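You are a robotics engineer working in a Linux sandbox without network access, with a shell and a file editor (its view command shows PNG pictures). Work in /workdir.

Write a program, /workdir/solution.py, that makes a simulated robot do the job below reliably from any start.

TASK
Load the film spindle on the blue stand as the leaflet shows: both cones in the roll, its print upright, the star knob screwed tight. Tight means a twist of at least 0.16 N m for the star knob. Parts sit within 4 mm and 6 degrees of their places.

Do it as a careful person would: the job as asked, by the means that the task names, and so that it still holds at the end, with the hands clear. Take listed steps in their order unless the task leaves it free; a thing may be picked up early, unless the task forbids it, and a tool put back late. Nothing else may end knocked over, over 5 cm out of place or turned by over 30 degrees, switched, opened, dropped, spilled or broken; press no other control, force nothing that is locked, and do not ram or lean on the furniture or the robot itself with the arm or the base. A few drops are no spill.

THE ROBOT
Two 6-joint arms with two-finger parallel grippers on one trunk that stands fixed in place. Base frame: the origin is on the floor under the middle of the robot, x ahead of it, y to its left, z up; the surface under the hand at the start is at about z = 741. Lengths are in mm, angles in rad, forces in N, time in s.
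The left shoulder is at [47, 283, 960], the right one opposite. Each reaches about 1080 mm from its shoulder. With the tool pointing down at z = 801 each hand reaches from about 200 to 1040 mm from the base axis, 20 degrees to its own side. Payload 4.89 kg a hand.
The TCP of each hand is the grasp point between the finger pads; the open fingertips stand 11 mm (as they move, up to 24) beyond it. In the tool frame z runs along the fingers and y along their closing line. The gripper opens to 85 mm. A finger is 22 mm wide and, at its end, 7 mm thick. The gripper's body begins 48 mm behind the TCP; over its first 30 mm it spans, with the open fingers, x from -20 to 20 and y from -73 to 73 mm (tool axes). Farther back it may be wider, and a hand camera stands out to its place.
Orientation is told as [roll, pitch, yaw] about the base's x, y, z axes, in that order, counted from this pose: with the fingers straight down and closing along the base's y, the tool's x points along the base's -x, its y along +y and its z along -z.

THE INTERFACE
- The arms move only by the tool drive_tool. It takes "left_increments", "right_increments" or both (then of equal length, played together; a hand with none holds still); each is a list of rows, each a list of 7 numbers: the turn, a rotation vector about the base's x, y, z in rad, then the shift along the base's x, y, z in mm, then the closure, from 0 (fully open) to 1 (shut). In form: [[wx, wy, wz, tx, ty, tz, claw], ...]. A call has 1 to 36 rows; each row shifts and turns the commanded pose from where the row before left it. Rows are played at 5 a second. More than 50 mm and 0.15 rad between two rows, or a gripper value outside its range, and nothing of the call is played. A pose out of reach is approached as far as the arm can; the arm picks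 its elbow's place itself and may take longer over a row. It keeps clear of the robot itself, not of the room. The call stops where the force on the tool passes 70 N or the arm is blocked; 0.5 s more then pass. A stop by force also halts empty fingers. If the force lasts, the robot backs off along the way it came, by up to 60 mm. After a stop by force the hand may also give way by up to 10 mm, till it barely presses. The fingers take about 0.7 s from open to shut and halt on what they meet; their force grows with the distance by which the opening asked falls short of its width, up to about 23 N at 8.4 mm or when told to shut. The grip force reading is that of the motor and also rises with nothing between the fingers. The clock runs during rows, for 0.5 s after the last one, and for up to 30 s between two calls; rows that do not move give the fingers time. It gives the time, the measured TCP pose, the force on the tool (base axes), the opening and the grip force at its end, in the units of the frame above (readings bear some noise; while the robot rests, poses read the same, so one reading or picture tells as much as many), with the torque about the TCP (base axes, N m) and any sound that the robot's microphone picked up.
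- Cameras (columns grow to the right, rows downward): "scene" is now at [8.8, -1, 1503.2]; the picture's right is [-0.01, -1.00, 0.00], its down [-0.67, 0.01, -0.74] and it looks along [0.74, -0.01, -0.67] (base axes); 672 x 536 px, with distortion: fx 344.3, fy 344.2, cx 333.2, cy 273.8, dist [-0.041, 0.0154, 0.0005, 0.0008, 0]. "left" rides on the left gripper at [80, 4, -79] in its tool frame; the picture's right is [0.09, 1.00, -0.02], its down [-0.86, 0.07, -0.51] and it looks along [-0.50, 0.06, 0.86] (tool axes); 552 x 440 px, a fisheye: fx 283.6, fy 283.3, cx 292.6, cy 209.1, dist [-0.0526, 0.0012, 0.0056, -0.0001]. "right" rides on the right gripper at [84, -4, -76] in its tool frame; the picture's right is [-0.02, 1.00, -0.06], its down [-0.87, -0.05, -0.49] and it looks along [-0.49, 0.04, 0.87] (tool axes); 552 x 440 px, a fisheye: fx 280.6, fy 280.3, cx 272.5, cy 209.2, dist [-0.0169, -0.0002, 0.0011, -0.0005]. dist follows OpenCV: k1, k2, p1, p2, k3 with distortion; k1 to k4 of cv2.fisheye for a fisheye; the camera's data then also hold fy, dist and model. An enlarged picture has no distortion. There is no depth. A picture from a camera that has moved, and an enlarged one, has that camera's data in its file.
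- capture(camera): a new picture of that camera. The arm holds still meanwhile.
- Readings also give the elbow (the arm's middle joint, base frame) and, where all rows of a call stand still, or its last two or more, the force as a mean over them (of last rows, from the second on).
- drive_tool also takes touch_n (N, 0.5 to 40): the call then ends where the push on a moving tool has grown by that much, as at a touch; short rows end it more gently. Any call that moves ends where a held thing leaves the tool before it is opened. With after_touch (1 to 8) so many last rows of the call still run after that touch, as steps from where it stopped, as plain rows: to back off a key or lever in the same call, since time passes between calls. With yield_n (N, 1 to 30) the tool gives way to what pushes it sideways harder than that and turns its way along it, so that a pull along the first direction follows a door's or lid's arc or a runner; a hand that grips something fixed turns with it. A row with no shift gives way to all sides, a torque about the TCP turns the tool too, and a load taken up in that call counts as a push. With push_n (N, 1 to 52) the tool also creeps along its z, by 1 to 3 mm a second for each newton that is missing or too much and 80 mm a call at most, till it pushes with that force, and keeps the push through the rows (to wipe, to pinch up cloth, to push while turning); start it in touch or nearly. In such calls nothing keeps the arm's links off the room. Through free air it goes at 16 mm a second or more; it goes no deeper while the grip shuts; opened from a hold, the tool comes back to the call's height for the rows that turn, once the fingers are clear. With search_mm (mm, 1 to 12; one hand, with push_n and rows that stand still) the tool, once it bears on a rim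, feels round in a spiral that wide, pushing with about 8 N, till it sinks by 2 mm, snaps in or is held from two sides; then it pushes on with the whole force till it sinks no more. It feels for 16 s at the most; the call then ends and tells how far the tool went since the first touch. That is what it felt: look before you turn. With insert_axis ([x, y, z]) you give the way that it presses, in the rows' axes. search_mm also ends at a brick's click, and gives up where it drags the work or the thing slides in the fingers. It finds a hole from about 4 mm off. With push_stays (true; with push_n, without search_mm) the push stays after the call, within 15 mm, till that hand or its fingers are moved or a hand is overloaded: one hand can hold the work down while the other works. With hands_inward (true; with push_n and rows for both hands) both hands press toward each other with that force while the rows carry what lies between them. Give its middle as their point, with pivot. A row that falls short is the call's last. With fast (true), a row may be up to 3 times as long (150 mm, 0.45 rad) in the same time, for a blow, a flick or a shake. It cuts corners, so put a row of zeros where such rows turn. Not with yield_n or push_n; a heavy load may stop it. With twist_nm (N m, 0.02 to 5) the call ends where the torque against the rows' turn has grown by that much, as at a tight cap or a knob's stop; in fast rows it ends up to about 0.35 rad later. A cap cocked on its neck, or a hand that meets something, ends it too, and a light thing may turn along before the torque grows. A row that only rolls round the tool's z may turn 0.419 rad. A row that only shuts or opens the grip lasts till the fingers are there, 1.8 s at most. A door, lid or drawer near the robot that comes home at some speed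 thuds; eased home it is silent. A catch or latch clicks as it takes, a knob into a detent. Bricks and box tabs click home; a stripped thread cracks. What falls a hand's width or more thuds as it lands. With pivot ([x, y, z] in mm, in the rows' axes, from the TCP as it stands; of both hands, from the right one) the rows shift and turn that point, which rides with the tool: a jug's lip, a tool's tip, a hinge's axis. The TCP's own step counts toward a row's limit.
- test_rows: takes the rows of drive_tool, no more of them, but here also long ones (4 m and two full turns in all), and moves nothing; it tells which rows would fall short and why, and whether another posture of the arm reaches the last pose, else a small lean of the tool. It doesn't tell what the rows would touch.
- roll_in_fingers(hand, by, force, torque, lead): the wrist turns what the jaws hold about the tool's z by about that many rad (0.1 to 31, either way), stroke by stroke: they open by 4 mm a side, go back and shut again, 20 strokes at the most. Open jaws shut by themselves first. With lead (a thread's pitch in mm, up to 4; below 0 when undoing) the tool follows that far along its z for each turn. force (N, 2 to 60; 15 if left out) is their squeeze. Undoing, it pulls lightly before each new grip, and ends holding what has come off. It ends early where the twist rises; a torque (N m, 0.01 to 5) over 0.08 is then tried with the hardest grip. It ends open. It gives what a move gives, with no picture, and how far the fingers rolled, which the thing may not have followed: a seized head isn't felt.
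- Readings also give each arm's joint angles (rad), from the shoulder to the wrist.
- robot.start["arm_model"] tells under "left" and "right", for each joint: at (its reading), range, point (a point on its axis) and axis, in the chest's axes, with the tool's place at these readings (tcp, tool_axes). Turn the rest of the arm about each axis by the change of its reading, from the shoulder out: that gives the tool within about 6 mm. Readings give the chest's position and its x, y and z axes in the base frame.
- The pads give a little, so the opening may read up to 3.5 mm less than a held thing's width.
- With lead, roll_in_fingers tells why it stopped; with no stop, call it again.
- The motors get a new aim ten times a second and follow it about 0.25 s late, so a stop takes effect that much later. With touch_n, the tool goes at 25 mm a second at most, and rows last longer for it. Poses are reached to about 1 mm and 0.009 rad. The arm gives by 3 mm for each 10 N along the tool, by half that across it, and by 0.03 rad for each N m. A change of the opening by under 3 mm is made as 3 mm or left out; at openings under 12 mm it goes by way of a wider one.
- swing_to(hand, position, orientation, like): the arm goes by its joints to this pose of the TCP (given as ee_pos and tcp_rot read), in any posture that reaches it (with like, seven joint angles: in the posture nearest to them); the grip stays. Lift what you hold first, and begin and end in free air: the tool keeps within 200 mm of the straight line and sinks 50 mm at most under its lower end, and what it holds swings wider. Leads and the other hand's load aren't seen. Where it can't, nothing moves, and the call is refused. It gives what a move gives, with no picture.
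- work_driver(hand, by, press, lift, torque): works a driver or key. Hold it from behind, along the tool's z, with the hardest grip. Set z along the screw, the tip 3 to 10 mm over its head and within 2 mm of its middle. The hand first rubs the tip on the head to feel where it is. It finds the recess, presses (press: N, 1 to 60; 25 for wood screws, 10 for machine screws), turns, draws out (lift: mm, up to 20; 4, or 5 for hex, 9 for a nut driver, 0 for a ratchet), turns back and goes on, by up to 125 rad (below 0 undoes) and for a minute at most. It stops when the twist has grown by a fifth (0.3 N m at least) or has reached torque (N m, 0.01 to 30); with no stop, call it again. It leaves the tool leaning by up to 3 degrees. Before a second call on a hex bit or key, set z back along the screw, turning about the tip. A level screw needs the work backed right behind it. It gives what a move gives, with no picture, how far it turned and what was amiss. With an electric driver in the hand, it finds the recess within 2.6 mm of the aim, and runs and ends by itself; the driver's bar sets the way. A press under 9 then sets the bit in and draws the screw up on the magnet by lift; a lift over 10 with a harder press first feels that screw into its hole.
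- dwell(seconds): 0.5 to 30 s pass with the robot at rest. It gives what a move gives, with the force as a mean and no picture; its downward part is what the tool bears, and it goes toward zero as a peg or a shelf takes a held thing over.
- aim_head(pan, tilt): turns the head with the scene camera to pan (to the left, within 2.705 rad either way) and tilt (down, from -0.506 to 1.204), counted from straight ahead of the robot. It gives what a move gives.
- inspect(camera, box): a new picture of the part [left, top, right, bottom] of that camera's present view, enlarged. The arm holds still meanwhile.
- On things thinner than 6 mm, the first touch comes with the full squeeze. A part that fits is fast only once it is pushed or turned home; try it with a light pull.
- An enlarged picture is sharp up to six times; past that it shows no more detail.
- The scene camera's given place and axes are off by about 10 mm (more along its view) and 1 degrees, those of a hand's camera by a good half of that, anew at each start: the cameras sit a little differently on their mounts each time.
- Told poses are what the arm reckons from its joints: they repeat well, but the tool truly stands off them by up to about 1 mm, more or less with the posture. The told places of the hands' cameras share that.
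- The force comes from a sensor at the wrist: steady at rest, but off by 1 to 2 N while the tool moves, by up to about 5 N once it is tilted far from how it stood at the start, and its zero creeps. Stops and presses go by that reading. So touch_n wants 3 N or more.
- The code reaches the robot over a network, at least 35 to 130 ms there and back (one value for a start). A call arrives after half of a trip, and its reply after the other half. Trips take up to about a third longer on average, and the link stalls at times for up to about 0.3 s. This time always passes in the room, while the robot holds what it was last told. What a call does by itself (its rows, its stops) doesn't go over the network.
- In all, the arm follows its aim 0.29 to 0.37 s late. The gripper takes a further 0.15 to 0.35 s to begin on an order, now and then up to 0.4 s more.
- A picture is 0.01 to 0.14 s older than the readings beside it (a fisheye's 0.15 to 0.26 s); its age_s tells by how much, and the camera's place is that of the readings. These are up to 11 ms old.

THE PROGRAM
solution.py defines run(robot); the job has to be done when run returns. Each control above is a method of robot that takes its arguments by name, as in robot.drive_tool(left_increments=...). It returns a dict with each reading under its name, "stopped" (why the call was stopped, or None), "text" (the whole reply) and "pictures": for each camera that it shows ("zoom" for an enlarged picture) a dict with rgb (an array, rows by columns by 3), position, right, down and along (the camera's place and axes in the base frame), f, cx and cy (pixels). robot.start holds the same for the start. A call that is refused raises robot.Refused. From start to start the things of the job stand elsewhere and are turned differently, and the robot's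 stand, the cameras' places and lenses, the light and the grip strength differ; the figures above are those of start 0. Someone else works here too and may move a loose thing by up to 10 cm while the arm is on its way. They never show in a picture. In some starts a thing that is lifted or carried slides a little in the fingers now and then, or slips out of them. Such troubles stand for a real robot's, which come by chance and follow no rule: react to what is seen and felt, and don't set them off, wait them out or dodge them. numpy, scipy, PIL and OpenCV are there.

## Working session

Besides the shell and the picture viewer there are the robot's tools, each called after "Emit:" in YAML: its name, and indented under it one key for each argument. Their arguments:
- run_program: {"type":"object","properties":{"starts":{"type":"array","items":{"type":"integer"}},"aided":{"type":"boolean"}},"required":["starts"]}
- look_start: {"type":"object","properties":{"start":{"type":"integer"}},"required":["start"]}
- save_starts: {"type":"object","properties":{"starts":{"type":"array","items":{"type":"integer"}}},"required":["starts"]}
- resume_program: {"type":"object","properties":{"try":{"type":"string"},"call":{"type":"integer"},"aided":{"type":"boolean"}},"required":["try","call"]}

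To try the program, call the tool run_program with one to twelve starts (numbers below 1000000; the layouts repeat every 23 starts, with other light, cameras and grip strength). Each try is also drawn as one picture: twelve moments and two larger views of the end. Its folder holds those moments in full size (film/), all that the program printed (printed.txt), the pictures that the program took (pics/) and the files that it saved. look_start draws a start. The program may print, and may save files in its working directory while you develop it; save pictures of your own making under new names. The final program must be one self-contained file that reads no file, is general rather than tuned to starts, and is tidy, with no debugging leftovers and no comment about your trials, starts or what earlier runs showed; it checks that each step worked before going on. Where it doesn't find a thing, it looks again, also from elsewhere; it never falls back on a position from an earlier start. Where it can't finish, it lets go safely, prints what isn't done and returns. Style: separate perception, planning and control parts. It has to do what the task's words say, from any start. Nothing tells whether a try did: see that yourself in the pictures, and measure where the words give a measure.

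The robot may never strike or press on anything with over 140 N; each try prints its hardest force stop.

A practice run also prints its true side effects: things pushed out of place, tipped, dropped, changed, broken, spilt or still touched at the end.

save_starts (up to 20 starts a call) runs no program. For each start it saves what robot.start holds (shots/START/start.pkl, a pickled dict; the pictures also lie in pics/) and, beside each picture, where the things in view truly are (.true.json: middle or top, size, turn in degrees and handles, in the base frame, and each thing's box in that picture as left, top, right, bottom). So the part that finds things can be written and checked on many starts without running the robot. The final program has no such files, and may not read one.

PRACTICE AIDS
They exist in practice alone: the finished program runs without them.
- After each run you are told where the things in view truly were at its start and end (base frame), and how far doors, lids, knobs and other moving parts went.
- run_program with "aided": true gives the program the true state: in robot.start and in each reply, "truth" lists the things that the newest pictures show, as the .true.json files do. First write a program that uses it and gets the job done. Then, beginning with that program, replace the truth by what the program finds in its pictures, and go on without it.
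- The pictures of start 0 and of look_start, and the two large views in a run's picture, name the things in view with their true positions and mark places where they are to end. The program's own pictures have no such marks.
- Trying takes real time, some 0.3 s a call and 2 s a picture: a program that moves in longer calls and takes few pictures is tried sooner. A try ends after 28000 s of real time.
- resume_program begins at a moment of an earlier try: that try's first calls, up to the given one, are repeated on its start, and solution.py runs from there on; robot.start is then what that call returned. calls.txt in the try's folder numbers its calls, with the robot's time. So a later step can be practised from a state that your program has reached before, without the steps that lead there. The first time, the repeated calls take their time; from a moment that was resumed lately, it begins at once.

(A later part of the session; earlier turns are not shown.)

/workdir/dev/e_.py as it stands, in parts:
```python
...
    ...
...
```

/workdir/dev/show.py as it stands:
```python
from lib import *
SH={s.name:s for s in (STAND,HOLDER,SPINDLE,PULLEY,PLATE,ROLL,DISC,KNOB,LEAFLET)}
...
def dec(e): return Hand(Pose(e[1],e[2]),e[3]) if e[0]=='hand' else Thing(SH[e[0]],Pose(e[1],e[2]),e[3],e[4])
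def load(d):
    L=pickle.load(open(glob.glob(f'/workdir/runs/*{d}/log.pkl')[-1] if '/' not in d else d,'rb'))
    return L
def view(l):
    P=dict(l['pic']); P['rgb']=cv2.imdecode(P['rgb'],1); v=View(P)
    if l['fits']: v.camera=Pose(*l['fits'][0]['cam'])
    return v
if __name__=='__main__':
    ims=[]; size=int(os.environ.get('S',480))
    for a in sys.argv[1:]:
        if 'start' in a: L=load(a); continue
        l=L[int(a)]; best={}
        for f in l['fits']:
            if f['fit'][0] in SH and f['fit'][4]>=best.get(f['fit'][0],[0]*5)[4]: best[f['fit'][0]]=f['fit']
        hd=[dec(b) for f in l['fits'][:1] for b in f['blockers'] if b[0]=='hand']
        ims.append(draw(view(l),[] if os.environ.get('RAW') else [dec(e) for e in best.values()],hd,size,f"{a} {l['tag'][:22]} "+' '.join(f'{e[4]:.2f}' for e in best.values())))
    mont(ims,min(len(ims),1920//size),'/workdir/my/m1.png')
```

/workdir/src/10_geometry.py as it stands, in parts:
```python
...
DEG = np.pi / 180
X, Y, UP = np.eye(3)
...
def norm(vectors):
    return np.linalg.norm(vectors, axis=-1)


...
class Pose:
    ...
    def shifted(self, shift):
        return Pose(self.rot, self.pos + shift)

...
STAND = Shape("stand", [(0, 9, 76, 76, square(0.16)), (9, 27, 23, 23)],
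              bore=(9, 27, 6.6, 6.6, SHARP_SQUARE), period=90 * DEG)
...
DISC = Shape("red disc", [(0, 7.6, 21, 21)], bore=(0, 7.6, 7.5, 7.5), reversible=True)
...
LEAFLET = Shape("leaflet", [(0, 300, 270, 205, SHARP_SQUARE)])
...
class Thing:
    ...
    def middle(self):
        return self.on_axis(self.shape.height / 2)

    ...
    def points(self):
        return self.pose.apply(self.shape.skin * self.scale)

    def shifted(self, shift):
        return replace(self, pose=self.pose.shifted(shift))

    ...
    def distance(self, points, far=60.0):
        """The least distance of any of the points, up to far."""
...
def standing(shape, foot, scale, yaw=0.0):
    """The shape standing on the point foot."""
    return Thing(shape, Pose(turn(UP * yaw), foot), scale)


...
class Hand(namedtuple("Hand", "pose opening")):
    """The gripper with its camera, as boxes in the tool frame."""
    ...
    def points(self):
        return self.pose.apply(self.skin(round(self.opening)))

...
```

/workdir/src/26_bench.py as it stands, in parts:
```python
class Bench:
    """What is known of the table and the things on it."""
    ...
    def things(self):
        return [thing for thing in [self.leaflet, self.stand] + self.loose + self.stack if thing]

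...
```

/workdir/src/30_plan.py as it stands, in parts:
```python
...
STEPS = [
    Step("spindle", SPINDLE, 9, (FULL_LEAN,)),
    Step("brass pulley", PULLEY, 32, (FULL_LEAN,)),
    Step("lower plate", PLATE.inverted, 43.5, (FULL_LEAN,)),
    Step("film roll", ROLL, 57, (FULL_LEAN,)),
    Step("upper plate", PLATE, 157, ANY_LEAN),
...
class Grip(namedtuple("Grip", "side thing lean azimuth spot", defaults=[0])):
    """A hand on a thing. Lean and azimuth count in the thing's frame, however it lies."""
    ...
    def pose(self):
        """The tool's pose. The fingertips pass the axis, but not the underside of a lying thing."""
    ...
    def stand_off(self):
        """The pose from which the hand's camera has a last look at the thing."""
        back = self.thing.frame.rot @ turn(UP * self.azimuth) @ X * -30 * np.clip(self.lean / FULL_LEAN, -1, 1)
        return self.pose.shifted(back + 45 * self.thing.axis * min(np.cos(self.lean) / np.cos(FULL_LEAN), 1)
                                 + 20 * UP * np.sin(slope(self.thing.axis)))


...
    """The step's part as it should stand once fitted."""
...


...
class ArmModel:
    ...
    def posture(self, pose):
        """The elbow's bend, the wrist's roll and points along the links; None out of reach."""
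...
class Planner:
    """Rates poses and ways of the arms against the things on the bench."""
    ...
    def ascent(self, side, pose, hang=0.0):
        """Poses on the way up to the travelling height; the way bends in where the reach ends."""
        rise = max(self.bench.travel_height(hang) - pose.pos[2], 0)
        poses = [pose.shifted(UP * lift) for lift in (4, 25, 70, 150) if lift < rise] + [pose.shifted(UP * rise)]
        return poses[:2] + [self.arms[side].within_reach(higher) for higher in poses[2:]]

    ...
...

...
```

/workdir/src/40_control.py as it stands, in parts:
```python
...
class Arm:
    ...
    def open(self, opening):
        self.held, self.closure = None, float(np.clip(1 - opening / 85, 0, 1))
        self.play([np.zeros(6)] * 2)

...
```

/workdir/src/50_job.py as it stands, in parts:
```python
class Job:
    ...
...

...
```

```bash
        screens = [thing for thing in self.bench.things() if thing.shape.height > 30 and thing.distance(target[None]) > 5]
        options = []
        for farther, swing, tip in product((0, 50, 110), (0, 20, -20, 45, -45), (0, 15, 30)):
            rot, sight = attitude(azimuth + swing * DEG, lean + tip * DEG), turn(-Y * 14 * DEG) @ UP
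            eye = target - (distance + farther) * rot @ sight
            screened = any(thing.hides(target[None], eye)[0] for thing in screens)
            options.append((farther / 60 + abs(swing) / 25 + tip / 12 + 3 * screened, Pose(rot, eye - rot @ HAND_EYE)))
        for _, pose in sorted(options, key=lambda option: option[0]):
            if self.cost(side, pose, 85) < 2.5:
                return pose
        return None

    # ---- carrying things

    def grip_cost(self, grip, spared, fitting=False):
        pose, hang = grip.pose, HOLDS[grip.thing.shape].spots[grip.spot][1]
        way_in = [] if fitting else [grip.stand_off, grip.stand_off.shifted(50 * UP)]
        return (self.cost(grip.side, pose, grip.opening, spared, hang, fitting, way_in)
                + 0.5 * slope(-pose.rot[:, 2]) + 3 * abs(pose.rot[2, 1]))

    @staticmethod
    def azimuths(thing):
        return np.arange(0, 360, 15) * DEG + (bearing(thing.axis) if slope(thing.axis) > 5 * DEG else 0)

    def grips(self, thing, shapes, leans, spots):
        """The ways to take a loose thing by an end from which it has one of the shapes, with their costs."""
        grips = [Grip(side, end, lean, azimuth, spot)
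                 for end in (thing, thing.inverted) if end.shape in shapes and end.axis[2] > -0.6
                 for lean in leans if abs(lean) <= HOLDS[end.shape].most_lean
                 for spot in range(min(spots, len(HOLDS[end.shape].spots)))
                 for side, azimuth in product(self.arms, self.azimuths(end))]
        costs = {grip: self.grip_cost(grip, [thing]) + 0.5 * grip.spot * (grip.width < 15) for grip in grips}
        return {grip: cost for grip, cost in costs.items() if np.isfinite(cost)}

    def transfer(self, thing, grips, goal, fitting):
        """The best way to bring the thing, with one of the grips, to lie as goal; or None."""
        spared = [thing] + ([self.bench.stand, *self.bench.stack] if fitting else [])

        @lru_cache(maxsize=None)
        def rated(put):
            return self.grip_cost(put, spared, fitting), put.pose.rot

        options = []
        for take, cost in grips.items():
            end, rot = goal if goal.shape is take.thing.shape else goal.inverted, take.pose.rot
            azimuths = self.azimuths(end)
            if fitting and goal.shape is SPINDLE:
                azimuths = wrap(take.azimuth + goal.yaw - take.thing.yaw + np.arange(4) * SPINDLE.period).round(3)
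            for azimuth in azimuths:
                put = take._replace(thing=end, azimuth=azimuth)
                goal_cost, goal_rot = rated(put)
                options.append(Transfer(cost + goal_cost + 0.25 * (3 - np.sum(rot * goal_rot)), take, put))
        return cheapest(options)

    def fitting(self, step, thing):
        """The transfer that takes the thing straight to its place on the stand, or None."""
        grips = self.grips(thing, [step.shape], step.leans, spots=2)
        return self.transfer(thing, grips, seated(step, self.bench.stand), fitting=True)

    def detour(self, step, thing, grips=None):
        """A transfer that sets the thing down where, and as, it can be taken for its step; or None."""
        leans = np.array([0, 20, -20, 42, -42, 66, 90, -90]) * DEG
        grips, options = grips or self.grips(thing, HOLDS, leans, spots=3), []
        for place in self.resting_places(step.shape, thing) if grips else ():
            there = self.transfer(thing, grips, place, fitting=False)
            onward = there and self.fitting(step, place)
            if onward:
                options.append(there._replace(cost=there.cost + onward.cost + slope(place.axis)))
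            if len(options) == 6:
                break
        return cheapest(options)

    def free_spots(self, spared, count=3):
        """Roomy places on the table that the arms reach well."""
        bench, ground = self.bench, self.bench.ground()
        inland = cv2.distanceTransform(np.pad(np.uint8(ground.region), 1), cv2.DIST_L2, 5)[1:-1, 1:-1] * ground.CELL
        spots, room = ground.points(bench.z)[::15, ::15].reshape(-1, 3), inland[::15, ::15].ravel()
        for thing in [bench.stand] + bench.loose:
            if thing is not spared:
                room = np.minimum(room, norm((spots - thing.middle)[:, :2]) - 1.2 * thing.shape.radius)
        merit = room.clip(0, 180) - 0.3 * norm(spots[:, :2] - (720, 0)) - 0.5 * (spots[:, 0] - 800).clip(0)
        for _ in range(count):
            spot = spots[merit.argmax()]
            merit[norm(spots - spot) < 150] = -np.inf
            yield spot

    def resting_places(self, shape, spared):
        """The shape on free spots, upright or on its side. Flat parts on their side lean to settle upright."""
        spots, side = list(self.free_spots(spared)), (75 if shape.radius > shape.height / 2 else 90) * DEG
        attitudes = [tipped(toward * DEG, side) for toward in (120, -120, 90, -90, 150, -150, 45, -45, 0)]
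        for rot, spot in product(attitudes if shape is SPINDLE else [np.eye(3)] + attitudes, spots):
            place = Thing(shape, Pose(rot), self.bench.scale)
            place = place.shifted(spot - (*place.middle[:2], place.points()[:, 2].min()))
            if all(thing.distance(place.points()) > 20 for thing in self.bench.things() if thing is not spared):
                yield place

    def stroke(self, side, knob, leans=(0.0, 10 * DEG, 20 * DEG, 30 * DEG, FULL_LEAN)):
        """The least lean with which a hand can turn the knob a good way, and the azimuths from and to."""
        heading, sweep = self.arms[side].heading(knob.bottom), np.arange(0, 131, 10) * DEG

        def is_clear(grip):
            return self.clearance(side, [grip.pose, grip.pose.shifted(15 * UP)], grip.opening) > LEAST_CLEARANCE

        def farthest(lean, sense):
            grips = takewhile(is_clear, (Grip(side, knob, lean, heading + sense * angle) for angle in sweep))
            return [heading, *(grip.azimuth for grip in grips)][-1]

        strokes = [Stroke(lean, farthest(lean, 1), farthest(lean, -1)) for lean in leans]
        return max(strokes, key=lambda stroke: min(stroke.start - stroke.end, 115 * DEG))
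''')
sub('30_plan.py','''class ArmModel:''','''def seated(step, stand):
    """The step's part as it should stand once fitted."""
    return standing(step.shape, stand.on_axis(step.seat), stand.scale, stand.yaw)


def cheapest(transfers):
    return min((each for each in transfers if np.isfinite(each.cost)), key=lambda each: each.cost, default=None)


class ArmModel:''','''LEAST_CLEARANCE, AMPLE_CLEARANCE = 3, 30

''','''LEAST_CLEARANCE, AMPLE_CLEARANCE = 3, 30
''','range(0, 90, 10)','range(0, 130, 10)')
sub('10_geometry.py','''FINGERS_DOWN = np.diag([-1.0, 1.0, -1.0])
''','''FINGERS_DOWN = np.diag([-1.0, 1.0, -1.0])
HAND_EYE = np.array([82.0, 0.0, -78.0])  # about where a hand's camera sits in the tool frame
''')
sub('40_control.py','''    """One of the robot's cameras; carrier gives the pose of what it rides on."""

    def __init__(self, link, name, carrier=Pose):
        self.link, self.name, self.carrier, self.error = link, name, carrier, Pose()
        self.keep(link.readings["pictures"][name])
''','''    """One of the robot's cameras, on the head or on an arm."""

    def __init__(self, link, name, arm=None):
        self.link, self.name, self.arm, self.error = link, name, arm, Pose()
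        self.keep(link.readings["pictures"][name])

    def carrier(self):
        return self.arm.pose if self.arm else Pose()
''','''        return View(reply["pictures"]["zoom"], self.error)''','''        return View(reply["pictures"]["zoom"], self.error, [self.arm.hand] if self.arm else [])''',
'Camera(link, side, lambda: self.pose)','Camera(link, side, self)',
'''        for way in (targets, targets[-1:]):
            stopped = self.play(self.rows(way, stride, True) + [np.zeros(6)] * 2)
            if stopped or norm(self.pose.pos - way[-1].pos) < 4:
                break
''','''        for way in (targets, targets[-1:]):
            stopped = self.play(self.rows(way, stride, True) + [np.zeros(6)] * 2)
            if stopped or not 4 < norm(self.pose.pos - way[-1].pos) < 60:
                break
''','''    def torque(self, pivot):''','''    def stir(self, pivot, reach):
        """Rubs what is held about on the spot, twisting it a little, so that it finds a hole."""
        start = self.pose
        way = [start.turned(UP * 3 * DEG * np.sin(1.7 * angle), pivot).shifted(radius * turn(UP * angle) @ X)
               for angle, radius in np.linspace((0, reach / 2), (4 * np.pi, reach), 13)]
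        self.play(self.rows(way + [start], 1.5, False) + [np.zeros(6)])

    def torque(self, pivot):''')
open('/workdir/src/40_control.py','a').write('''

class Body:
    """The head and both arms, moved about by the planner's routes."""

    def __init__(self, robot, bench):
        self.link, self.bench, self.planner = Link(robot), bench, Planner(robot.start, bench)
        self.arms = {side: Arm(self.link, side) for side in ("left", "right")}
        self.head = Camera(self.link, "scene")

    def arms_toward(self, point):
        """The arms, the one whose shoulder is nearer to the point first."""
        return sorted(self.arms.values(), key=lambda arm: norm(self.planner.arms[arm.side].base - point))

    def travel(self, arm, pose):
        self.park(but=arm)
        self.go(arm, pose)

    def go(self, arm, pose):
        arm.move(*self.planner.route(arm.side, arm.pose, pose, arm.hand.opening, arm.held))

    def park(self, but=None):
        """Takes the arms to their sides, out of each other's way and of the head's view."""
        for arm in self.arms.values():
            rest = Pose(attitude(0), (470, 500 if arm.side == "left" else -500, self.bench.travel_height(80)))
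            if arm is not but and norm(arm.pose.pos - rest.pos) > 40:
                self.go(arm, rest)

    def face(self, arm, target, azimuth, lean, distance):
        """Brings the hand's camera to bear on target, at these angles in degrees; tells whether it could."""
        heading = self.planner.arms[arm.side].heading(target)
        pose = self.planner.viewpoint(arm.side, target, heading + azimuth * DEG, lean * DEG, distance)
        if pose:
            self.travel(arm, pose)
        return pose is not None

    def let_go(self, arm):
        """Opens the fingers and draws the hand away and up, clear of what they held."""
        slant = arm.load.axis * (1, 1, 0) if arm.held else np.zeros(3)
        arm.open(min(arm.hand.opening + 16, 85))
        if norm(slant) > 0.3:
            arm.move(arm.pose.shifted(40 * (slant + UP)), stride=10)
        arm.move(*self.planner.corners(self.planner.ascent(arm.side, arm.pose)), stride=35)
        arm.open(85)
''')
open('/workdir/src/45_look.py','w').write('''

class Lookout:
    """Takes the pictures that the job needs, and keeps the bench up to date with them."""
    # Azimuth, lean and distance of the views by which a hand's camera is calibrated on the stand.
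    CALIBRATION_VIEWS = [(0, 0, 340), (-75, 0, 215), (0, 42, 200), (75, 0, 215), (0, -15, 230)]

    def __init__(self, body, bench):
        self.body, self.bench = body, bench
        self.stands = {}  # the stand as each arm measures it

    # ---- getting ready

    def prepare(self):
        """Finds the things, and puts all three cameras right by the stand."""
        bench, head = self.bench, self.body.head
        views, rough = self.overlook(), bench.stand
        for arm in self.body.arms.values():
            self.calibrate_hand(arm)
        camera, stand = views[0].told, bench.stand
        head.error = Pose(pos=camera.local(stand.middle) - camera.local(rough.middle) * stand.scale / rough.scale)
        bench.table = find_table(View(head.lens, head.error), bench.z)
        bench.leaflet = find_leaflet([View(view.picture, head.error) for view in views], bench.table, bench.z)

    def table_views(self):
        """Two enlarged views from the head that cover the work top."""
        self.body.park()
        (near, right), (far, left) = self.bench.table.min(0), self.bench.table.max(0)
        middle, z = (left + right) / 2, self.bench.z
        return [self.body.head.zoom([(near, edge, z), (near, inner, z), (far, middle, z)], 10)
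                for edge, inner in ((left, middle - 50), (right, middle + 50))]

    def overlook(self):
        """Finds the table, the leaflet, the stand and the loose things from the head."""
        bench, body = self.bench, self.body
        body.park()
        for pan in (0.0, 0.3, -0.3):
            body.link.call("aim_head", pan=pan, tilt=0.76)
            body.link.call("dwell", seconds=0.5)
            bench.table = find_table(body.head.capture(), bench.z)
            if bench.table is not None:
                views = self.table_views()
                bench.leaflet = find_leaflet(views, bench.table, bench.z)
                seen = find_things(views, bench.ground(), bench.z, bench.scale)
                bench.note([thing for thing in seen if thing.shape is not STAND])
                bench.stand = next((thing for thing in seen if thing.shape is STAND), None)
                if bench.stand:
                    return views
        raise Trouble("the blue stand is nowhere to be seen")

    def calibrate_hand(self, arm):
        bench, stand, sightings = self.bench, self.bench.stand, []
        for angles_and_distance in self.CALIBRATION_VIEWS:
            if not self.body.face(arm, stand.middle, *angles_and_distance):
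                continue
            views, ground = [arm.camera.zoom(stand.middle, 110 if sightings else 150)], bench.ground(stand.bottom, 250)
            for rough in find_things(views, ground, stand.bottom[2], stand.scale, [STAND], bench.loose)[:1]:
                guess = standing(STAND, rough.bottom, rough.scale, stand.yaw + wrap(rough.yaw - stand.yaw, STAND.period))
                sightings.append((views[0], measure(views, guess, 2, 3, DEG, blockers=bench.loose)))
                arm.camera.error, stand = calibrate(sightings, stand)
        if len(sightings) < 3:
            raise Trouble(f"the {arm.side} hand's camera could not measure the stand")
        self.stands[arm.side] = bench.stand = stand
        bench.z, bench.scale = stand.bottom[2], stand.scale

    # ---- finding a loose part

    def take_in(self, views, ground, shapes):
        """Notes the standing things of these shapes, either way up, that the views show; gives them."""
        bench, eye = self.bench, views[0].camera.pos
        names = {HOLDER.name if shape is SPINDLE else shape.name for shape in shapes}
        seen = find_things(views, ground, bench.z, bench.scale, [each for each in LOOKS if each.name in names], bench.stack)
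        seen = [thing for thing in seen if not any(part.hides(thing.middle[None], eye)[0] for part in bench.stack[1:])]
        bench.note(seen)
        return [thing for thing in seen if thing in bench.loose]

    def locate(self, shape, trusting):
        """A loose part of that shape, and whether a hand has examined it; trusting lets the head's word do."""
        bench, views = self.bench, self.table_views()
        self.take_in(views, bench.ground(), [HOLDER] + [step.shape for step in STEPS[len(bench.stack):]])
        part = min(bench.each(shape), key=lambda thing: (thing.shape is not shape, thing.support), default=None)
        if trusting and part and part.shape is shape:
            return part, False
        likely = part and (part.shape is shape or len(bench.each(shape)) == bench.due(shape))
        for spot in chain([part.middle] if likely else [], self.search(shape, views)):
            thing = self.examine(shape, spot)
            if thing:
                return thing, True
        raise Trouble(f"the {shape.name} is nowhere to be seen")

    def search(self, shape, head_views):
        """Places where a part of that shape may lie: first as the head sees it, then as the hands do."""
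        bench, body = self.bench, self.body

        def spots(views, ground):
            found = [spot for view in views for spot in stray_spots(view, ground, bench.z, bench.things(), shape)]
            return [spot for _, spot in sorted(found, key=lambda each: -each[0])[:len(views) + 1]]

        yield from spots(head_views, bench.ground())
        behind = [thing.middle + 110 * unit(thing.middle * (1, 1, 0)) for thing in bench.each(ROLL) + [bench.stand]]
        for x, y in [place[:2] for place in behind] + list(product((950, 650), (-130, 130, -400, 400))):
            place = np.array([x, y, bench.z + 10])
            arm = next((arm for arm in body.arms_toward(place) if body.face(arm, place, 0, 5, 400)), None)
            if arm:
                yield from spots([arm.camera.zoom(place, 230)], bench.ground(place, 330))

    def examine(self, shape, spot):
        """Looks at a spot from several sides; notes and gives the part that lies there, if any."""
        bench, body, views, thing = self.bench, self.body, [], None
        guess = standing(shape, spot - UP * shape.height / 2, bench.scale)
        size = np.hypot(shape.radius, shape.height / 2)
        stale = [other for other in bench.each(shape) if norm(other.middle - spot) < size]
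        for arm, azimuth in product(body.arms_toward(spot), (50, -50, 0)):
            if body.face(arm, spot, azimuth, 30, 300):
                views.append(arm.camera.zoom(spot, 1.3 * size + 45))
                if len(views) > 1:
                    known = [other for other in bench.things() if other not in stale]
                    thing = find_stray(views, bench.ground(spot, 350), bench.z, known, guess)
                    if len(views) > 2 or not 0.2 < thing.support < 0.55:
                        break
        bench.forget(*stale)
        if not thing or thing.support < 0.4:
            return None
        bench.note([thing])
        return thing

    def confirm(self, arm, thing):
        """Looks from well above whether the thing still stands where the head saw it."""
        if not self.body.face(arm, thing.bottom, 0, 15, 400):
            return thing
        self.bench.forget(thing)
        views = [arm.camera.zoom([thing.bottom, thing.top], 130)]
        for seen in self.take_in(views, self.bench.ground(thing.bottom, 220), [thing.shape]):
            if seen.shape is thing.shape and norm(seen.bottom - thing.bottom) < 25:
                return seen
        raise Trouble(f"the {thing.shape.name} is no longer where it was")

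    # ---- measuring from close by

    def measure_loose(self, arm, thing):
        """The thing as the hand sees it just before gripping; a spindle in its holder goes by that."""
        level, upright = self.stands[arm.side].bottom[2], slope(thing.axis) < 5 * DEG
        holders = [holder for holder in self.bench.each(HOLDER) if thing.shape is SPINDLE and upright]
        guess = holders[0] if holders else thing
        view = arm.camera.zoom([guess.bottom, guess.top], guess.shape.radius + 20)
        if upright and abs(guess.bottom[2] - level) < 3:
            guess = standing(guess.shape, (*guess.bottom[:2], level), self.bench.scale, guess.yaw)
            seen = measure([view], guess, 2, 0.5, 0.3 * DEG, scale=0.005)
        else:
            seen = measure([view], guess, 1, 1, DEG)
        if seen.support < min(0.4, 0.6 * thing.support):
            raise Trouble(f"the {thing.shape.name} is no longer where it was")
        return fit_spindle(view, seen) if holders else seen

    def measure_load(self, arm):
        """Measures how the part, held upright, lies in the fingers; gives the view."""
        load = arm.load
        ends = [load.on_axis(20), load.on_axis(-25)] if load.shape in (SPINDLE, KNOB) else [load.bottom, load.top]
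        view = arm.camera.zoom(ends, load.shape.radius + 14)
        ahead = unit(np.cross(arm.pose.rot[:, 1], load.axis))
        pads = (arm.pose.pos - load.bottom) @ load.axis - 15
        frame = Pose(np.column_stack([ahead, np.cross(load.axis, ahead), load.axis]), load.bottom + load.axis * pads)
        swing, spin = (1.5 if pads > 50 else 4) * DEG, 3 * DEG if load.shape.period else 0
        near, wide = (EdgeFit([view], load, frame, [2 * doubt, 1, 2 * doubt, DEG, swing * doubt, spin, 0]).solve()
                      for doubt in (1, 3))
        best = wide if wide.support > near.support + 0.05 else near
        if best.support > 0.3:
            arm.hold(read_foot(view, best) if load.shape is SPINDLE else best)
        return view

    def measure_axis(self, arm, view):
        """Where the socket or the spindle's tip is, from the view of the held part where that shows it."""
        stand = self.stands[arm.side]
        guide = {SPINDLE: stand, KNOB: seated(STEPS[-2], stand)}.get(arm.held.shape)
        if guide:
            seen = measure([view], guide, 1.5, 1, 0.3 * DEG, 0.5 * DEG, blockers=[arm.load] + self.bench.stack[:1])
            if seen.support > 0.4:
                return seen.top[:2]
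        return stand.top[:2]

    def measure_fitted(self, arm, step):
        """The step's part on the spindle, which may lean, as the hand's camera now sees it; or None."""
        stand = self.stands[arm.side]
        seat = seated(step, stand)
        ends = [seat.bottom, seat.on_axis(60) if step.shape is SPINDLE else seat.top + 8 * UP]
        views, blockers = [arm.camera.zoom(ends, step.shape.radius + 20)], [stand] + self.bench.stack
        spread = [0.8, 0.8, 2.5, 2 * DEG, 2 * DEG, 6 * DEG if step.shape is KNOB else 0, 0]
        guesses = [seat.spun(spin * DEG).shifted(UP * lift)
                   for spin, lift in product((0, 15, 30, 45) if step.shape is KNOB else (0,), (0, 7))]
        best = clearest(EdgeFit(views, guess, Pose(pos=stand.top), spread, blockers).solve() for guess in guesses)
        return best if best.support > 0.4 else None
''')
open('/workdir/src/50_job.py','w').write('''

class Job:
    """Runs the leaflet's steps, checking each."""
    TRIES = 7
    THREAD_PITCH, MOST_TURNS = 1.5, 10
    SNUG_TWIST, TIGHT_TWIST = 0.11, 0.24
    # Offsets (ahead, aside, turn) for further tries when a part does not go on at once.
    NUDGES = [(0, 0, 0), (0, 0, 0), (1, 0, 0), (-1, 0, 0), (0, 1, 0), (0, -1, 0), (0, 0, 1), (0, 0, -1),
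              (-1, 0, 1), (1, 0, -1), (2, 0, 0), (-2, 0, 0)]

    def __init__(self, robot):
        self.bench = Bench()
        self.body = Body(robot, self.bench)
        self.planner, self.lookout = self.body.planner, Lookout(self.body, self.bench)

    def stand(self, arm):
        return self.lookout.stands[arm.side]

    # ---- taking a part

    def take(self, arm, thing, grip):
        """Has a last look at the thing, then grips it."""
        self.body.park(but=arm)
        arm.open(grip.opening)
        self.body.travel(arm, grip.stand_off)
        seen = self.lookout.measure_loose(arm, thing)
        grip = grip._replace(thing=seen if grip.thing is thing else seen.inverted)
        arm.move(grip.above)
        if arm.feel(grip.pose, 4):
            if arm.pose.pos[2] > grip.pose.pos[2] + 3:
                raise Trouble(f"the fingers met something on their way down to the {thing.shape.name}")
            arm.move(arm.pose.shifted(UP))
        arm.shut()
        self.bench.forget(thing)
        if abs(arm.hand.opening - grip.width) > 4:
            raise Trouble(f"the fingers did not get the {thing.shape.name}")
        closing = arm.pose.rot[:, 1]
        arm.hold(grip.thing.shifted(closing * ((arm.pose.pos - grip.pose.pos) @ closing)))

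    def set_down(self, arm, put):
        self.body.travel(arm, put.pose.shifted(30 * UP))
        arm.feel(put.pose.shifted(-8 * UP), 4)
        self.bench.note([arm.load])
        self.body.let_go(arm)

    def fetch(self, step, trusting):
        """Takes the step's part with a grip that serves for fitting it, laying it anew first if need be."""
        for _ in range(4):
            thing, examined = self.lookout.locate(step.shape, trusting)
            direct = self.planner.fitting(step, thing)
            transfer = direct or self.planner.detour(step, thing)
            if not transfer:
                break
            arm, grip = self.body.arms[transfer.take.side], transfer.take
            if not examined:
                thing = self.lookout.confirm(arm, thing)
                grip = grip._replace(thing=thing)
            self.take(arm, thing, grip)
            if direct:
                return arm, transfer.put
            self.set_down(arm, transfer.put)
            trusting = False
        raise Trouble(f"no arm can bring the {step.name} to the stand")

    # ---- fitting a part

    def aligned(self, arm, foot, twist=0.0):
        """The tool's pose that holds the part upright on foot, the spindle square with its socket."""
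        load = arm.load
        pose = arm.pose.turned(np.cross(load.axis, UP), load.bottom).shifted(foot - load.bottom)
        if load.shape is not SPINDLE:
            return pose
        least = wrap(self.stand(arm).yaw - load.yaw, SPINDLE.period) + twist
        poses = [pose.turned(UP * angle, foot) for angle in (least, least - np.sign(least) * SPINDLE.period)]
        costs = [self.planner.cost(arm.side, each, arm.hand.opening) for each in poses]
        return poses[int(abs(least) > 10 * DEG and costs[1] + 2 < costs[0])]

    def start_on(self, arm, step, put):
        """Carries the part over the stand and starts it into the socket or onto the spindle."""
        stand, is_spindle = self.stand(arm), step.shape is SPINDLE
        mouth = stand.top if is_spindle else seated(STEPS[0], stand).top
        depth, play = {SPINDLE: (7, 0.7), KNOB: (3, 1.3)}.get(step.shape, (10, 3))
        self.body.travel(arm, put.pose.shifted(mouth + 18 * UP - put.pose.apply(arm.held.bottom)))
        for ahead, aside, twist in self.NUDGES:
            nudge = turn(UP * put.azimuth) @ (ahead, aside, 0) * play
            for _ in range(4):
                foot = np.append(self.lookout.measure_axis(arm, self.lookout.measure_load(arm)), mouth[2] + 7)
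                before, hover = arm.pose, self.aligned(arm, foot + nudge, 3 * DEG * twist)
                arm.move(hover, stride=20)
                change = hover.apply(HAND_EYE) - before.apply(HAND_EYE)
                if norm(change if is_spindle else change[:2]) < 8:
                    break
            arm.trim(foot + nudge - arm.load.bottom)
            home = arm.pose.shifted(-UP * (7 + depth))
            blocked = arm.feel(home, 3.5, stride=min(play * 1.5, 3))
            if blocked and is_spindle:
                arm.stir(foot, 2.5)
                blocked = arm.feel(arm.pose.at_height(home.pos[2]), 3.5, stride=1)
            if not blocked:
                return
            arm.move(hover)
        raise Trouble(f"the {step.name} does not go on")

    def slide_home(self, arm, step):
        seat = seated(step, self.stand(arm)).bottom
        for force in (6, 8, 10, 12):
            arm.feel(arm.pose.shifted(UP * (seat[2] - 4 - arm.load.bottom[2])), force)
            if arm.load.bottom[2] < seat[2] + 1.5:
                return
            arm.move(arm.pose.shifted(3 * UP))
            self.lookout.measure_load(arm)
            arm.move(self.aligned(arm, np.append(seat[:2], arm.load.bottom[2])))
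        arm.feel(arm.pose.shifted(-8 * UP), 5)

    def put_on(self, step, trusting):
        """Fetches the part and puts it on; one that does not go on is set down again."""
        arm, put = self.fetch(step, trusting)
        try:
            self.start_on(arm, step, put)
        except Trouble:
            back = arm.held and self.planner.detour(step, arm.load, {put: 0.0})
            if back:
                self.set_down(arm, back.put)
            raise
        if step.shape is KNOB:
            self.start_thread(arm, put)
        else:
            self.slide_home(arm, step)

    # ---- screwing the knob down

    def start_thread(self, arm, put):
        """Turns the knob back on the spindle's tip, then forward till the thread has it."""
        arm.feel(arm.pose.shifted(-6 * UP), 3.5, stride=1)
        stroke = self.planner.stroke(arm.side, standing(KNOB, arm.load.bottom, arm.load.scale), [put.lean])
        middle = (stroke.start + stroke.end) / 2
        arm.swivel(arm.load.bottom, stroke.start - middle - wrap(arm.azimuth - middle))
        arm.swivel(arm.load.bottom, stroke.end - stroke.start, self.THREAD_PITCH, twist_nm=self.SNUG_TWIST)

    def grip_knob(self, arm, step):
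        """Measures the knob on the spindle and takes it at the start of a stroke; gives the stroke."""
        seat = seated(step, self.stand(arm))
        knob = seat.shifted(UP * (arm.load.bottom - seat.bottom if arm.held else 12))
        stroke = self.planner.stroke(arm.side, knob)
        grip = Grip(arm.side, knob, stroke.lean, (stroke.start + stroke.end) / 2)
        if not arm.held:
            self.body.travel(arm, grip.above)
        arm.open(grip.opening)
        arm.move(grip.pose)
        seen = self.lookout.measure_fitted(arm, step)
        if not seen:
            raise Trouble("the star knob is not on the spindle")
        grip = grip._replace(thing=seat.shifted(UP * (seen.bottom - seat.bottom)), azimuth=stroke.start)
        arm.move(grip.pose)
        arm.shut()
        if abs(arm.hand.opening - grip.width) > 4:
            raise Trouble("the fingers did not get the star knob")
        arm.hold(grip.thing)
        return stroke

    def tighten(self, arm):
        """Turns the knob on by small steps; tells whether it then bore the twist asked for."""
        knob = arm.load
        arm.open(arm.hand.opening + 20)
        arm.swivel(knob.bottom, 0.15)
        idle = arm.torque(knob.bottom)
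        arm.shut()
        arm.hold(knob)
        for _ in range(8):
            arm.swivel(knob.bottom, -0.05)
            if arm.torque(knob.bottom) - idle >= self.TIGHT_TWIST:
                return True
        return False

    def screw_down(self, arm, step):
        turned = 0.0
        while turned < self.MOST_TURNS * 2 * np.pi:
            stroke = self.grip_knob(arm, step)
            snug = arm.swivel(arm.load.bottom, stroke.end - stroke.start, self.THREAD_PITCH, twist_nm=self.SNUG_TWIST)
            if snug and self.is_down(arm, step, arm.load) and self.tighten(arm):
                return
            turned += max(stroke.start - stroke.end, 1)
        raise Trouble("the star knob does not get tight")

    # ---- checking

    def is_down(self, arm, step, part):
        return abs(part.bottom[2] - seated(step, self.stand(arm)).bottom[2]) < 3

    def straighten(self, arm, part):
        """Takes the spindle, which leans with that part, by its top and sets it upright."""
        top = seated(STEPS[-1], self.stand(arm)).shifted(2 * UP)
        stroke = self.planner.stroke(arm.side, top)
        upright = Grip(arm.side, top, stroke.lean, (stroke.start + stroke.end) / 2).pose
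        leaning = upright.shifted(part.axis * (1, 1, 0) * (STEPS[-1].seat - STAND.height))
        self.body.travel(arm, leaning.shifted(25 * UP))
        if not arm.feel(leaning, 4):
            arm.shut()
            arm.move(upright, stride=3)
        self.body.let_go(arm)

    def inspect(self, arm, step):
        """The step's part as it sits on the spindle, or None; a leaning spindle is set right."""
        seat, part = seated(step, self.stand(arm)), None
        for azimuth in (0, 30, -30):
            target = seat.on_axis(30) if step.shape is SPINDLE else seat.middle
            self.body.face(arm, target, azimuth, 35, 150 + 1.5 * step.shape.radius)
            part = self.lookout.measure_fitted(arm, step)
            if part and self.is_down(arm, step, part):
                if slope(part.axis) < 1.2 * DEG:
                    break
                self.straighten(arm, part)
            elif azimuth:
                break
        return part

    # ---- the steps

    def working_arm(self):
        return min(self.body.arms.values(), key=lambda arm: norm(arm.pose.pos - self.bench.stand.top))

    def free_hands(self):
        for arm in self.body.arms.values():
            if arm.closure > 0:
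                self.body.let_go(arm)

    def fit(self, step):
        part = None
        for attempt in range(self.TRIES):
            tight = step.shape is not KNOB
            try:
                if tight or not part:
                    self.put_on(step, trusting=attempt == 0)
                if not tight:
                    self.screw_down(self.working_arm(), step)
                    tight = True
            except Trouble as trouble:
                print(f"Trouble: {trouble}.")
            self.free_hands()
            arm = self.working_arm()
            part = self.inspect(arm, step)
            if part and tight and self.is_down(arm, step, part):
                self.bench.stack.append(seated(step, self.bench.stand))
                return
        raise Trouble(f"the {step.name} could not be fitted")


def run(robot):
    job = Job(robot)
    try:
        job.lookout.prepare()
        for step in STEPS:
            job.fit(step)
        print("Done: the spindle is loaded and the star knob is tight.")
    except Trouble as trouble:
        print(f"Stopped: {trouble}. Not done: {', '.join(step.name for step in STEPS[len(job.bench.stack):])}.")
    job.body.park()
''')
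sub('10_geometry.py','from itertools import product','from itertools import chain, product')
sub('26_bench.py','''    def forget(self, thing):
        self.loose = [other for other in self.loose if other is not thing]''','''    def forget(self, *things):
        self.loose = [other for other in self.loose if other not in things]''')
# hooks
p='/workdir/dev/hooks.py'; s=open(p).read()
s=s.replace("startswith('Job.')","startswith(('Job.','Lookout.','Body.')) and f.f_code.co_name!='go'")
i=s.index('def _enc'); j=s.index('_cal=calibrate')
s=s[:i]+'''_BASE=(STAND,HOLDER,SPINDLE,PULLEY,PLATE,ROLL,DISC,KNOB,LEAFLET)
def _nm(t): return t.shape.name+('' if t.shape in _BASE else '~')
def _enc(t): return ('hand',t.pose.rot,t.pose.pos,t.opening) if isinstance(t,Hand) else (_nm(t),t.pose.rot,t.pose.pos,t.scale,t.support)
def _desc(r,truth=None):
    tr=[t for t in truth or [] if t['name'].split()[-1]==r.shape.name.split()[-1]]
    tr=min(tr,key=lambda t:norm(r.middle-t['centre'])) if tr else None
    return ' '.join(map(str,(_nm(r),f'sup {r.support:.2f}','at',r.bottom,f'slope {slope(r.axis)/DEG:.1f}>{bearing(r.axis)/DEG:.0f}',f'yaw {r.yaw/DEG:.1f}' if r.shape.period else '',
                 *(('| err',r.middle-tr['centre'],'tilt',tr['tilt'],f"dyaw {wrap(r.yaw-tr['yaw']*DEG,r.shape.period)/DEG:.1f}" if r.shape.period else '') if tr else ()))))
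_solve=EdgeFit.solve
def _s(self):
    r=_solve(self)
    for v in self.views:
        i=v.picture.get('id')
        if i is None: return r
        _LOG[i]['fits'].append(dict(guess=_enc(self.guess),fit=_enc(r),cam=(v.camera.rot,v.camera.pos),frame=(self.frame.rot,self.frame.pos),spread=self.spread.sum(0),blockers=[_enc(b) for b in (*v.blockers,*self.blockers)]))
    if _LOG[i]['cam']!='scene' and len(self.views)==1: _say('  fit',i,_where(),_desc(r,_LOG[i]['truth']),'d',r.bottom-self.guess.bottom)
    return r
EdgeFit.solve=_s
_fs=find_stray
def find_stray(views,*a):
    r=_fs(views,*a); _say('STRAY',[v.picture['id'] for v in views],a[-1].middle,_desc(r,_S['truth'])); return r
_rf=read_foot
def read_foot(v,s):
    r=_rf(v,s); _say('  foot',f'{wrap(r.yaw-s.yaw,np.pi/2)/DEG:.0f}' if r is not s else 'unclear'); return r
def _bench(b): return dict(stand=_enc(b.stand),loose=[_enc(t) for t in b.loose],stack=[_enc(t) for t in b.stack],leaflet=b.leaflet and _enc(b.leaflet),table=b.table,z=b.z,scale=b.scale)
'''+s[j:]
i=s.index('_tf=Planner'); j=s.index('_tq=Arm')
s=s[:i]+'''def _planned(name):
    f=getattr(Planner,name)
    def g(self,step,thing,*a):
        t=f(self,step,thing,*a)
        if _sys._getframe(1).f_code.co_name!='detour':
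            _LOG[-1]['plan']=dict(_bench(self.bench),thing=_enc(thing))
            _say('PLAN',name,len(_LOG)-1,_desc(thing),t and f'-> {t.cost:.1f} {t.take.side} {_nm(t.take.thing)} lean {t.take.lean/DEG:.0f} az {wrap(t.take.azimuth)/DEG:.0f} spot {t.take.spot} to {_desc(t.put.thing)} az {wrap(t.put.azimuth)/DEG:.0f}')
        return t
    setattr(Planner,name,g)
_planned('fitting'); _planned('detour')
'''+s[j:]
open(p,'w').write(s)
p='/workdir/dev/show.py'; s=open(p).read()
s=s.replace("ROLL,DISC,KNOB)}","ROLL,DISC,KNOB,LEAFLET)}\nSH.update({n+'~':s.inverted for n,s in list(SH.items())})"); open(p,'w').write(s)
E
python3 e_.py && cd .. && ./build.sh dev/hooks.py && cd dev && cat > t19.py <<'E'
from ds import *
from t9 import setup
def d(t): return f"{t.shape.name[-5:]}{'' if t.shape in (SPINDLE,PULLEY,PLATE,ROLL,DISC,KNOB) else '~'} {t.middle[:2].round()} {slope(t.axis)/DEG:.0f}>{bearing(t.axis)/DEG:.0f}"
def dt(t): return t and f'{t.cost:.1f} {t.take.side[0]} L{t.take.lean/DEG:.0f} az{wrap(t.take.azimuth)/DEG:.0f} s{t.take.spot} -> {d(t.put.thing)} az{wrap(t.put.azimuth)/DEG:.0f}'
def lay(shape,xy,tilt,toward,b):
    p=Thing(shape,Pose(tipped(toward*DEG,tilt*DEG))); p=p.shifted(np.append(xy,b.z)-(*p.middle[:2],p.points()[:,2].min())); return p if p.axis[2]>0 else p.inverted
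if __name__=='__main__':
  for n in map(int,sys.argv[1:]):
    b,P,V=setup(n); allt=list(b.loose)
    for k,poses in ((0,[(92,a) for a in (0,90,180,-45)]),(3,[(90,0),(90,180),(90,60),(180,0)]),(4,[(180,0)]),(6,[(180,0),(90,0),(40,0)])):
        s=STEPS[k]; b.stack=[seated(x,b.stand) for x in STEPS[:k]]; me=[t for t in allt if t.shape is s.shape][0]
        for tilt,to in poses:
            t=lay(s.shape,me.bottom[:2]+((-40,110) if k==0 else (0,0)),tilt,to,b); b.loose=[x for x in allt if x.shape not in [y.shape for y in STEPS[:k+1]]]+[t]
            t0=time.time(); f=P.fitting(s,t); g=None if f else P.detour(s,t); print(n,d(t),'| direct' if f else '| detour',dt(f or g),f'{time.time()-t0:.0f}s',flush=True)
E
(python3 t19.py 1 > /tmp/a.txt 2>&1 & python3 t19.py 9 > /tmp/b.txt 2>&1; wait); cat /tmp/a.txt /tmp/b.txt
```

```text
1861 solution.py
1 indle~ [841. 277.] 88>-180 | detour 5.3 l L90 az0 s1 -> indle [702.  90.] 90>45 az45 2s
1 indle~ [841. 277.] 88>-90 | direct 2.2 l L42 az90 s0 -> indle [856.  10.] 0>0 az-4 0s
1 indle~ [841. 277.] 88>-0 | detour 4.7 l L-90 az0 s0 -> indle [702.  90.] 90>-120 az60 2s
1 indle~ [841. 277.] 88>135 | detour 5.8 l L90 az-45 s1 -> indle [702.  90.] 90>45 az45 3s
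1  roll [ 945. -169.] 90>0 | detour 9.8 r L-42 az0 s0 ->  roll~ [702. 120.] 90>-60 az120 4s
1  roll [ 945. -169.] 90>180 | direct 6.9 r L42 az165 s1 ->  roll [856.  10.] 0>0 az45 0s
1  roll~ [ 945. -169.] 90>-120 | detour 5.5 r L-42 az60 s0 ->  roll~ [732. 270.] 90>-90 az90 3s
1  roll~ [ 945. -169.] 0>-135 | detour 5.4 r L42 az-15 s1 ->  roll~ [ 732. -150.] 90>-60 az-60 4s
1 plate~ [ 762. -319.] 0>-135 | detour 5.2 r L-42 az75 s0 -> plate~ [732. 270.] 105>-90 az90 4s
1  knob~ [675. -51.] 0>-135 | detour 5.1 l L42 az-15 s0 ->  knob~ [762. 360.] 105>90 az90 6s
1  knob [675. -51.] 90>0 | detour 6.4 r L90 az0 s0 ->  knob [702. 120.] 75>120 az105 3s
1  knob [675. -51.] 40>0 | direct 0.6 r L42 az0 s0 ->  knob [857.  10.] 0>0 az15 0s
9 indle~ [737. 285.] 88>-180 | detour 5.8 l L90 az0 s1 -> indle [674. 236.] 90>-90 az-90 4s
9 indle~ [737. 285.] 88>-90 | direct 4.1 l L42 az75 s1 -> indle [854. -55.] 0>0 az-64 0s
9 indle~ [737. 285.] 88>-0 | direct 6.3 r L42 az-180 s0 -> indle [854. -55.] 0>0 az41 0s
9 indle~ [737. 285.] 88>135 | direct 7.0 l L42 az-30 s1 -> indle [854. -55.] 0>0 az11 0s
9  roll [ 969. -256.] 90>0 | detour 5.8 r L-42 az0 s0 ->  roll~ [704.  56.] 90>-90 az90 3s
9  roll [ 969. -256.] 90>180 | direct 7.1 r L42 az165 s1 ->  roll [854. -55.] 0>0 az30 0s
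9  roll~ [ 969. -256.] 90>-120 | detour 5.1 r L-42 az60 s0 ->  roll~ [704.  56.] 90>-135 az45 2s
9  roll~ [ 969. -256.] 0>-135 | detour 5.8 r L42 az-15 s1 ->  roll~ [704.  56.] 90>-60 az-60 4s
9 plate~ [ 757. -329.] 0>-135 | detour 6.0 l L42 az-45 s0 -> plate~ [704.  56.] 105>60 az60 3s
9  knob~ [ 720. -202.] 0>-135 | detour 5.2 l L42 az-15 s0 ->  knob~ [764. 386.] 105>90 az90 5s
9  knob [ 720. -202.] 90>0 | detour 5.4 r L66 az0 s0 ->  knob [704.  56.] 75>120 az120 3s
9  knob [ 720. -202.] 40>0 | direct 0.5 r L20 az0 s0 ->  knob [853. -55.] 0>0 az15 0s
```

Emit:
run_program:
  starts: [1,5]

```text
start 1: the program ran to its end; ended at 705 s after 317 calls; force stops 0; side effects: none; picture: runs/024_start1/film.png
truly, at the start (base frame, mm): 
truly, at the end (base frame, mm): spindle middle [879.0, -11.0, 847.0], turned 82.0 degrees; brass pulley middle [879.0, -11.0, 772.0], turned -27.0 degrees; side plate middle [879.0, -11.0, 796.0], turned 125.0 degrees; printed film roll middle [879.0, -10.0, 853.0], turned 6.0 degrees; side plate middle [879.0, -11.0, 910.0], turned -58.0 degrees; red brake disc middle [879.0, -11.0, 933.0], turned 35.0 degrees; star knob middle [879.0, -11.0, 948.0], turned -103.0 degrees
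Done: the spindle is loaded and the star knob is tight.

start 5: the program ran to its end; ended at 349 s after 138 calls; force stops 0; side effects: none; picture: runs/024_start5/film.png
truly, at the start (base frame, mm): 
truly, at the end (base frame, mm): 
Trouble: no arm can bring the brass pulley to the stand.
Trouble: no arm can bring the brass pulley to the stand.
Trouble: no arm can bring the brass pulley to the stand.
Trouble: no arm can bring the brass pulley to the stand.
Trouble: no arm can bring the brass pulley to the stand.
Trouble: no arm can bring the brass pulley to the stand.
Trouble: no arm can bring the brass pulley to the stand.
Stopped: the brass pulley could not be fitted. Not done: brass pulley, lower plate, film roll, upper plate, red disc, star knob.
```

```bash
cd /workdir && grep -E "STRAY|PLAN|foot" runs/024_start5/trace.txt | head -8 | cut -c1-200; cat >> dev/show.py <<'E'
def bench_of(run,i):
    m=load(run)[i]['plan']; b=Bench(); b.z,b.scale,b.table=m['z'],m['scale'],m['table']; b.stand=dec(m['stand']); b.leaflet=m['leaflet'] and dec(m['leaflet'])
    b.loose=[dec(e) for e in m['loose']]; b.stack=[dec(e) for e in m['stack']]; t=dec(m['thing']); t=min(b.loose,key=lambda x:norm(x.middle-t.middle))
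    return b,Planner(pickle.load(open('/workdir/shots/1/start.pkl','rb')),b),t
E
cd dev; cat > why.py <<'E'
from show import *
b,P,t=bench_of(sys.argv[1],int(sys.argv[2])); print([(x.shape.name[-5:],x.middle[:2].round().tolist()) for x in b.things()],'leaf front',b.leaflet.bottom-270*b.leaflet.pose.rot[:,0],b.leaflet.yaw/DEG)
for side in P.arms:
  for lean in (0,20,42,-20):
    o=[]
    for az in range(-165,181,30):
        g=Grip(side,t,lean*DEG,az*DEG); poses=P.ascent(side,g.pose)+[g.stand_off,g.stand_off.shifted(50*UP)]; ps=[P.arms[side].posture(p) for p in poses]
        if not all(ps): o.append(f'{az}:reach'); continue
        H=np.vstack([Hand(p,g.opening).points() for p in poses]); Lk=np.vstack([p.links for p in ps])
        r=min([(x.distance(H),x.shape.name[-4:]) for x in b.things() if x is not t]+[(x.distance(Lk,100)-45,x.shape.name[-4:]+'L') for x in b.things() if x is not t]); o.append(f'{az}:{r[1]}{r[0]:.0f}')
    print(side[0],lean,*o)
E
python3 why.py 024_start5 $(grep "PLAN detour" ../runs/024_start5/trace.txt | head -1 | awk '{print $4}')
```

```text
[60] PLAN fitting 14 spindle sup 0.57 at [945.7 343.3 749.3] slope 0.9>96 yaw 33.9 -> 0.8 left spindle lean 42 az 15 spot 0 to spindle sup 0.00 at [750.  189.2 751.3] slope 0.0>0 yaw 15.3 az -4
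[83]   foot 3
[97]   foot -4
[99]   foot 1
[138] STRAY [24, 25] [963.5  -8.2 747.9] brass pulley sup 0.94 at [961.5  -6.3 742. ] slope 0.7>173 
[138] PLAN fitting 25 brass pulley sup 0.94 at [961.5  -6.3 742. ] slope 0.7>173  None
[138] PLAN detour 25 brass pulley sup 0.94 at [961.5  -6.3 742. ] slope 0.7>173  None
[170] STRAY [30, 31] [961.4  -6.3 747.9] brass pulley sup 0.93 at [961.5  -6.4 742. ] slope 0.8>163 
[('aflet', [1313.0, 274.0]), ('stand', [750.0, 189.0]), (' knob', [701.0, 30.0]), ('older', [946.0, 343.0]), (' disc', [948.0, 218.0]), ('plate', [791.0, -159.0]), ('plate', [639.0, 358.0]), (' roll', [844.0, -16.0]), ('ulley', [961.0, -6.0]), ('indle', [750.0, 189.0])] leaf front [1045.44  241.    742.14] 7.120386415277654
l 0 -165:reach -135:reach -105:reach -75:reach -45:reach -15:reach 15:reach 45:reach 75:reach 105:reach 135:reach 165:reach
l 20 -165:reach -135:reach -105:reach -75:reach -45:reach -15:ndleL-29 15:reach 45:reach 75:reach 105:reach 135:reach 165:reach
l 42 -165:reach -135:reach -105:reach -75:ndleL-11 -45:ndleL-45 -15:ndleL-41 15:rollL-18 45:reach 75:reach 105:reach 135:reach 165:reach
l -20 -165:reach -135:reach -105:reach -75:reach -45:reach -15:reach 15:reach 45:reach 75:reach 105:reach 135:reach 165:reach
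r 0 -165:reach -135:reach -105:reach -75:reach -45:reach -15:reach 15:reach 45:reach 75:reach 105:reach 135:reach 165:reach
r 20 -165:reach -135:reach -105:reach -75:reach -45:reach -15:reach 15:roll0 45:roll0 75:reach 105:reach 135:reach 165:reach
r 42 -165:reach -135:reach -105:reach -75:reach -45:reach -15:rollL-18 15:rollL-18 45:rollL-5 75:roll0 105:reach 135:reach 165:reach
r -20 -165:reach -135:roll0 -105:reach -75:reach -45:reach -15:reach 15:reach 45:reach 75:reach 105:reach 135:reach 165:reach
```

```bash
cd /workdir/dev; cat > t20.py <<'E'
from show import *
b,P,t=bench_of('024_start5',25); k=int(sys.argv[1])
for sx,sy in [((750,189),(865,-55)),((766,-49),)][k]:
    b.stand=standing(STAND,(sx,sy,b.z),1); b.stack=[seated(s,b.stand) for s in STEPS[:5]]; b.leaflet=standing(LEAFLET,(1080+270,100,b.z),1); print('stand',sx,sy)
    for x in range(1050,720,-40):
        row=''
        for y in range(400,-401,-40):
            t=standing(DISC,(x,y,b.z),1); b.loose=[t]
            if b.stand.distance(t.points())<1: row+='S'; continue
            def ok(leans,azs): return any(np.isfinite(P.grip_cost(Grip(s,t,l*DEG,a*DEG),[t])) for a in azs for l in leans for s in P.arms)
            A=sorted(range(-165,181,15),key=abs)
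            row+='.' if ok((42,20,0),A) else '+' if ok((10,31,-20,-42,-60),A) else '#'
        print(x,row,flush=True)
E
(python3 t20.py 0 > /tmp/a.txt 2>&1 & python3 t20.py 1 > /tmp/b.txt 2>&1; wait); cat /tmp/a.txt /tmp/b.txt | pr -3 -t -w 110
python3 - <<'E'
import glob,re
import numpy as np
for f in sorted(glob.glob('/workdir/runs/02[134]_start*/trace.txt')):
    last={}
    for l in open(f):
        m=re.search(r'PLAN (?:fitting \d+ )?(\D+?) (?:sup.*? at )?\[ *(\S+) +(\S+)',l)
        if m:
            p=np.array([float(m[2]),float(m[3])])
            if m[1] in last and np.linalg.norm(p-last[m[1]])>10: print(f[14:-10].replace('_start','/'),m[1][-6:],last[m[1]].round(),p.round(),end='; ')
            last[m[1]]=p
E
```

```text
stand 750 189			     stand 865 -55			  stand 766 -49
1050 .....#######.........	     1050 .........####........		  1050 .........###.........
1010 .......++............	     1010 ...........#.........		  1010 .....................
970 .....................	     970 ..........####.......		  970 .....................
930 .....................	     930 .........SSSSS.......		  930 .....................
890 .....................	     890 .........SSSSS.......		  890 ...........+.........
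850 ......#..............	     850 .........SSSSS.......		  850 .........SSSSS.......
810 ...SSSSS.............	     810 .........SSSSS.......		  810 .........SSSSS.......
770 ...SSSSS.............	     770 ..........SSSS.......		  770 .........SSSSS.......
730 ...SSSSS.............	     730 .....................		  730 .........SSSSS.......
021/17 pulley [681. 114.] [650.  74.]; 021/17 r knob [ 912. -130.] [966. -88.]; 021/36  plate [ 694. -326.] [ 699. -424.]; 021/36  plate [ 699. -424.] [ 724. -444.]; 021/7  plate [ 722. -404.] [ 806. -457.]; 023/0 pulley [615. -68.] [ 633. -146.]; 023/2  plate [705. 470.] [781. 496.]; 023/8  plate [ 748. -159.] [ 811. -124.]; 
```

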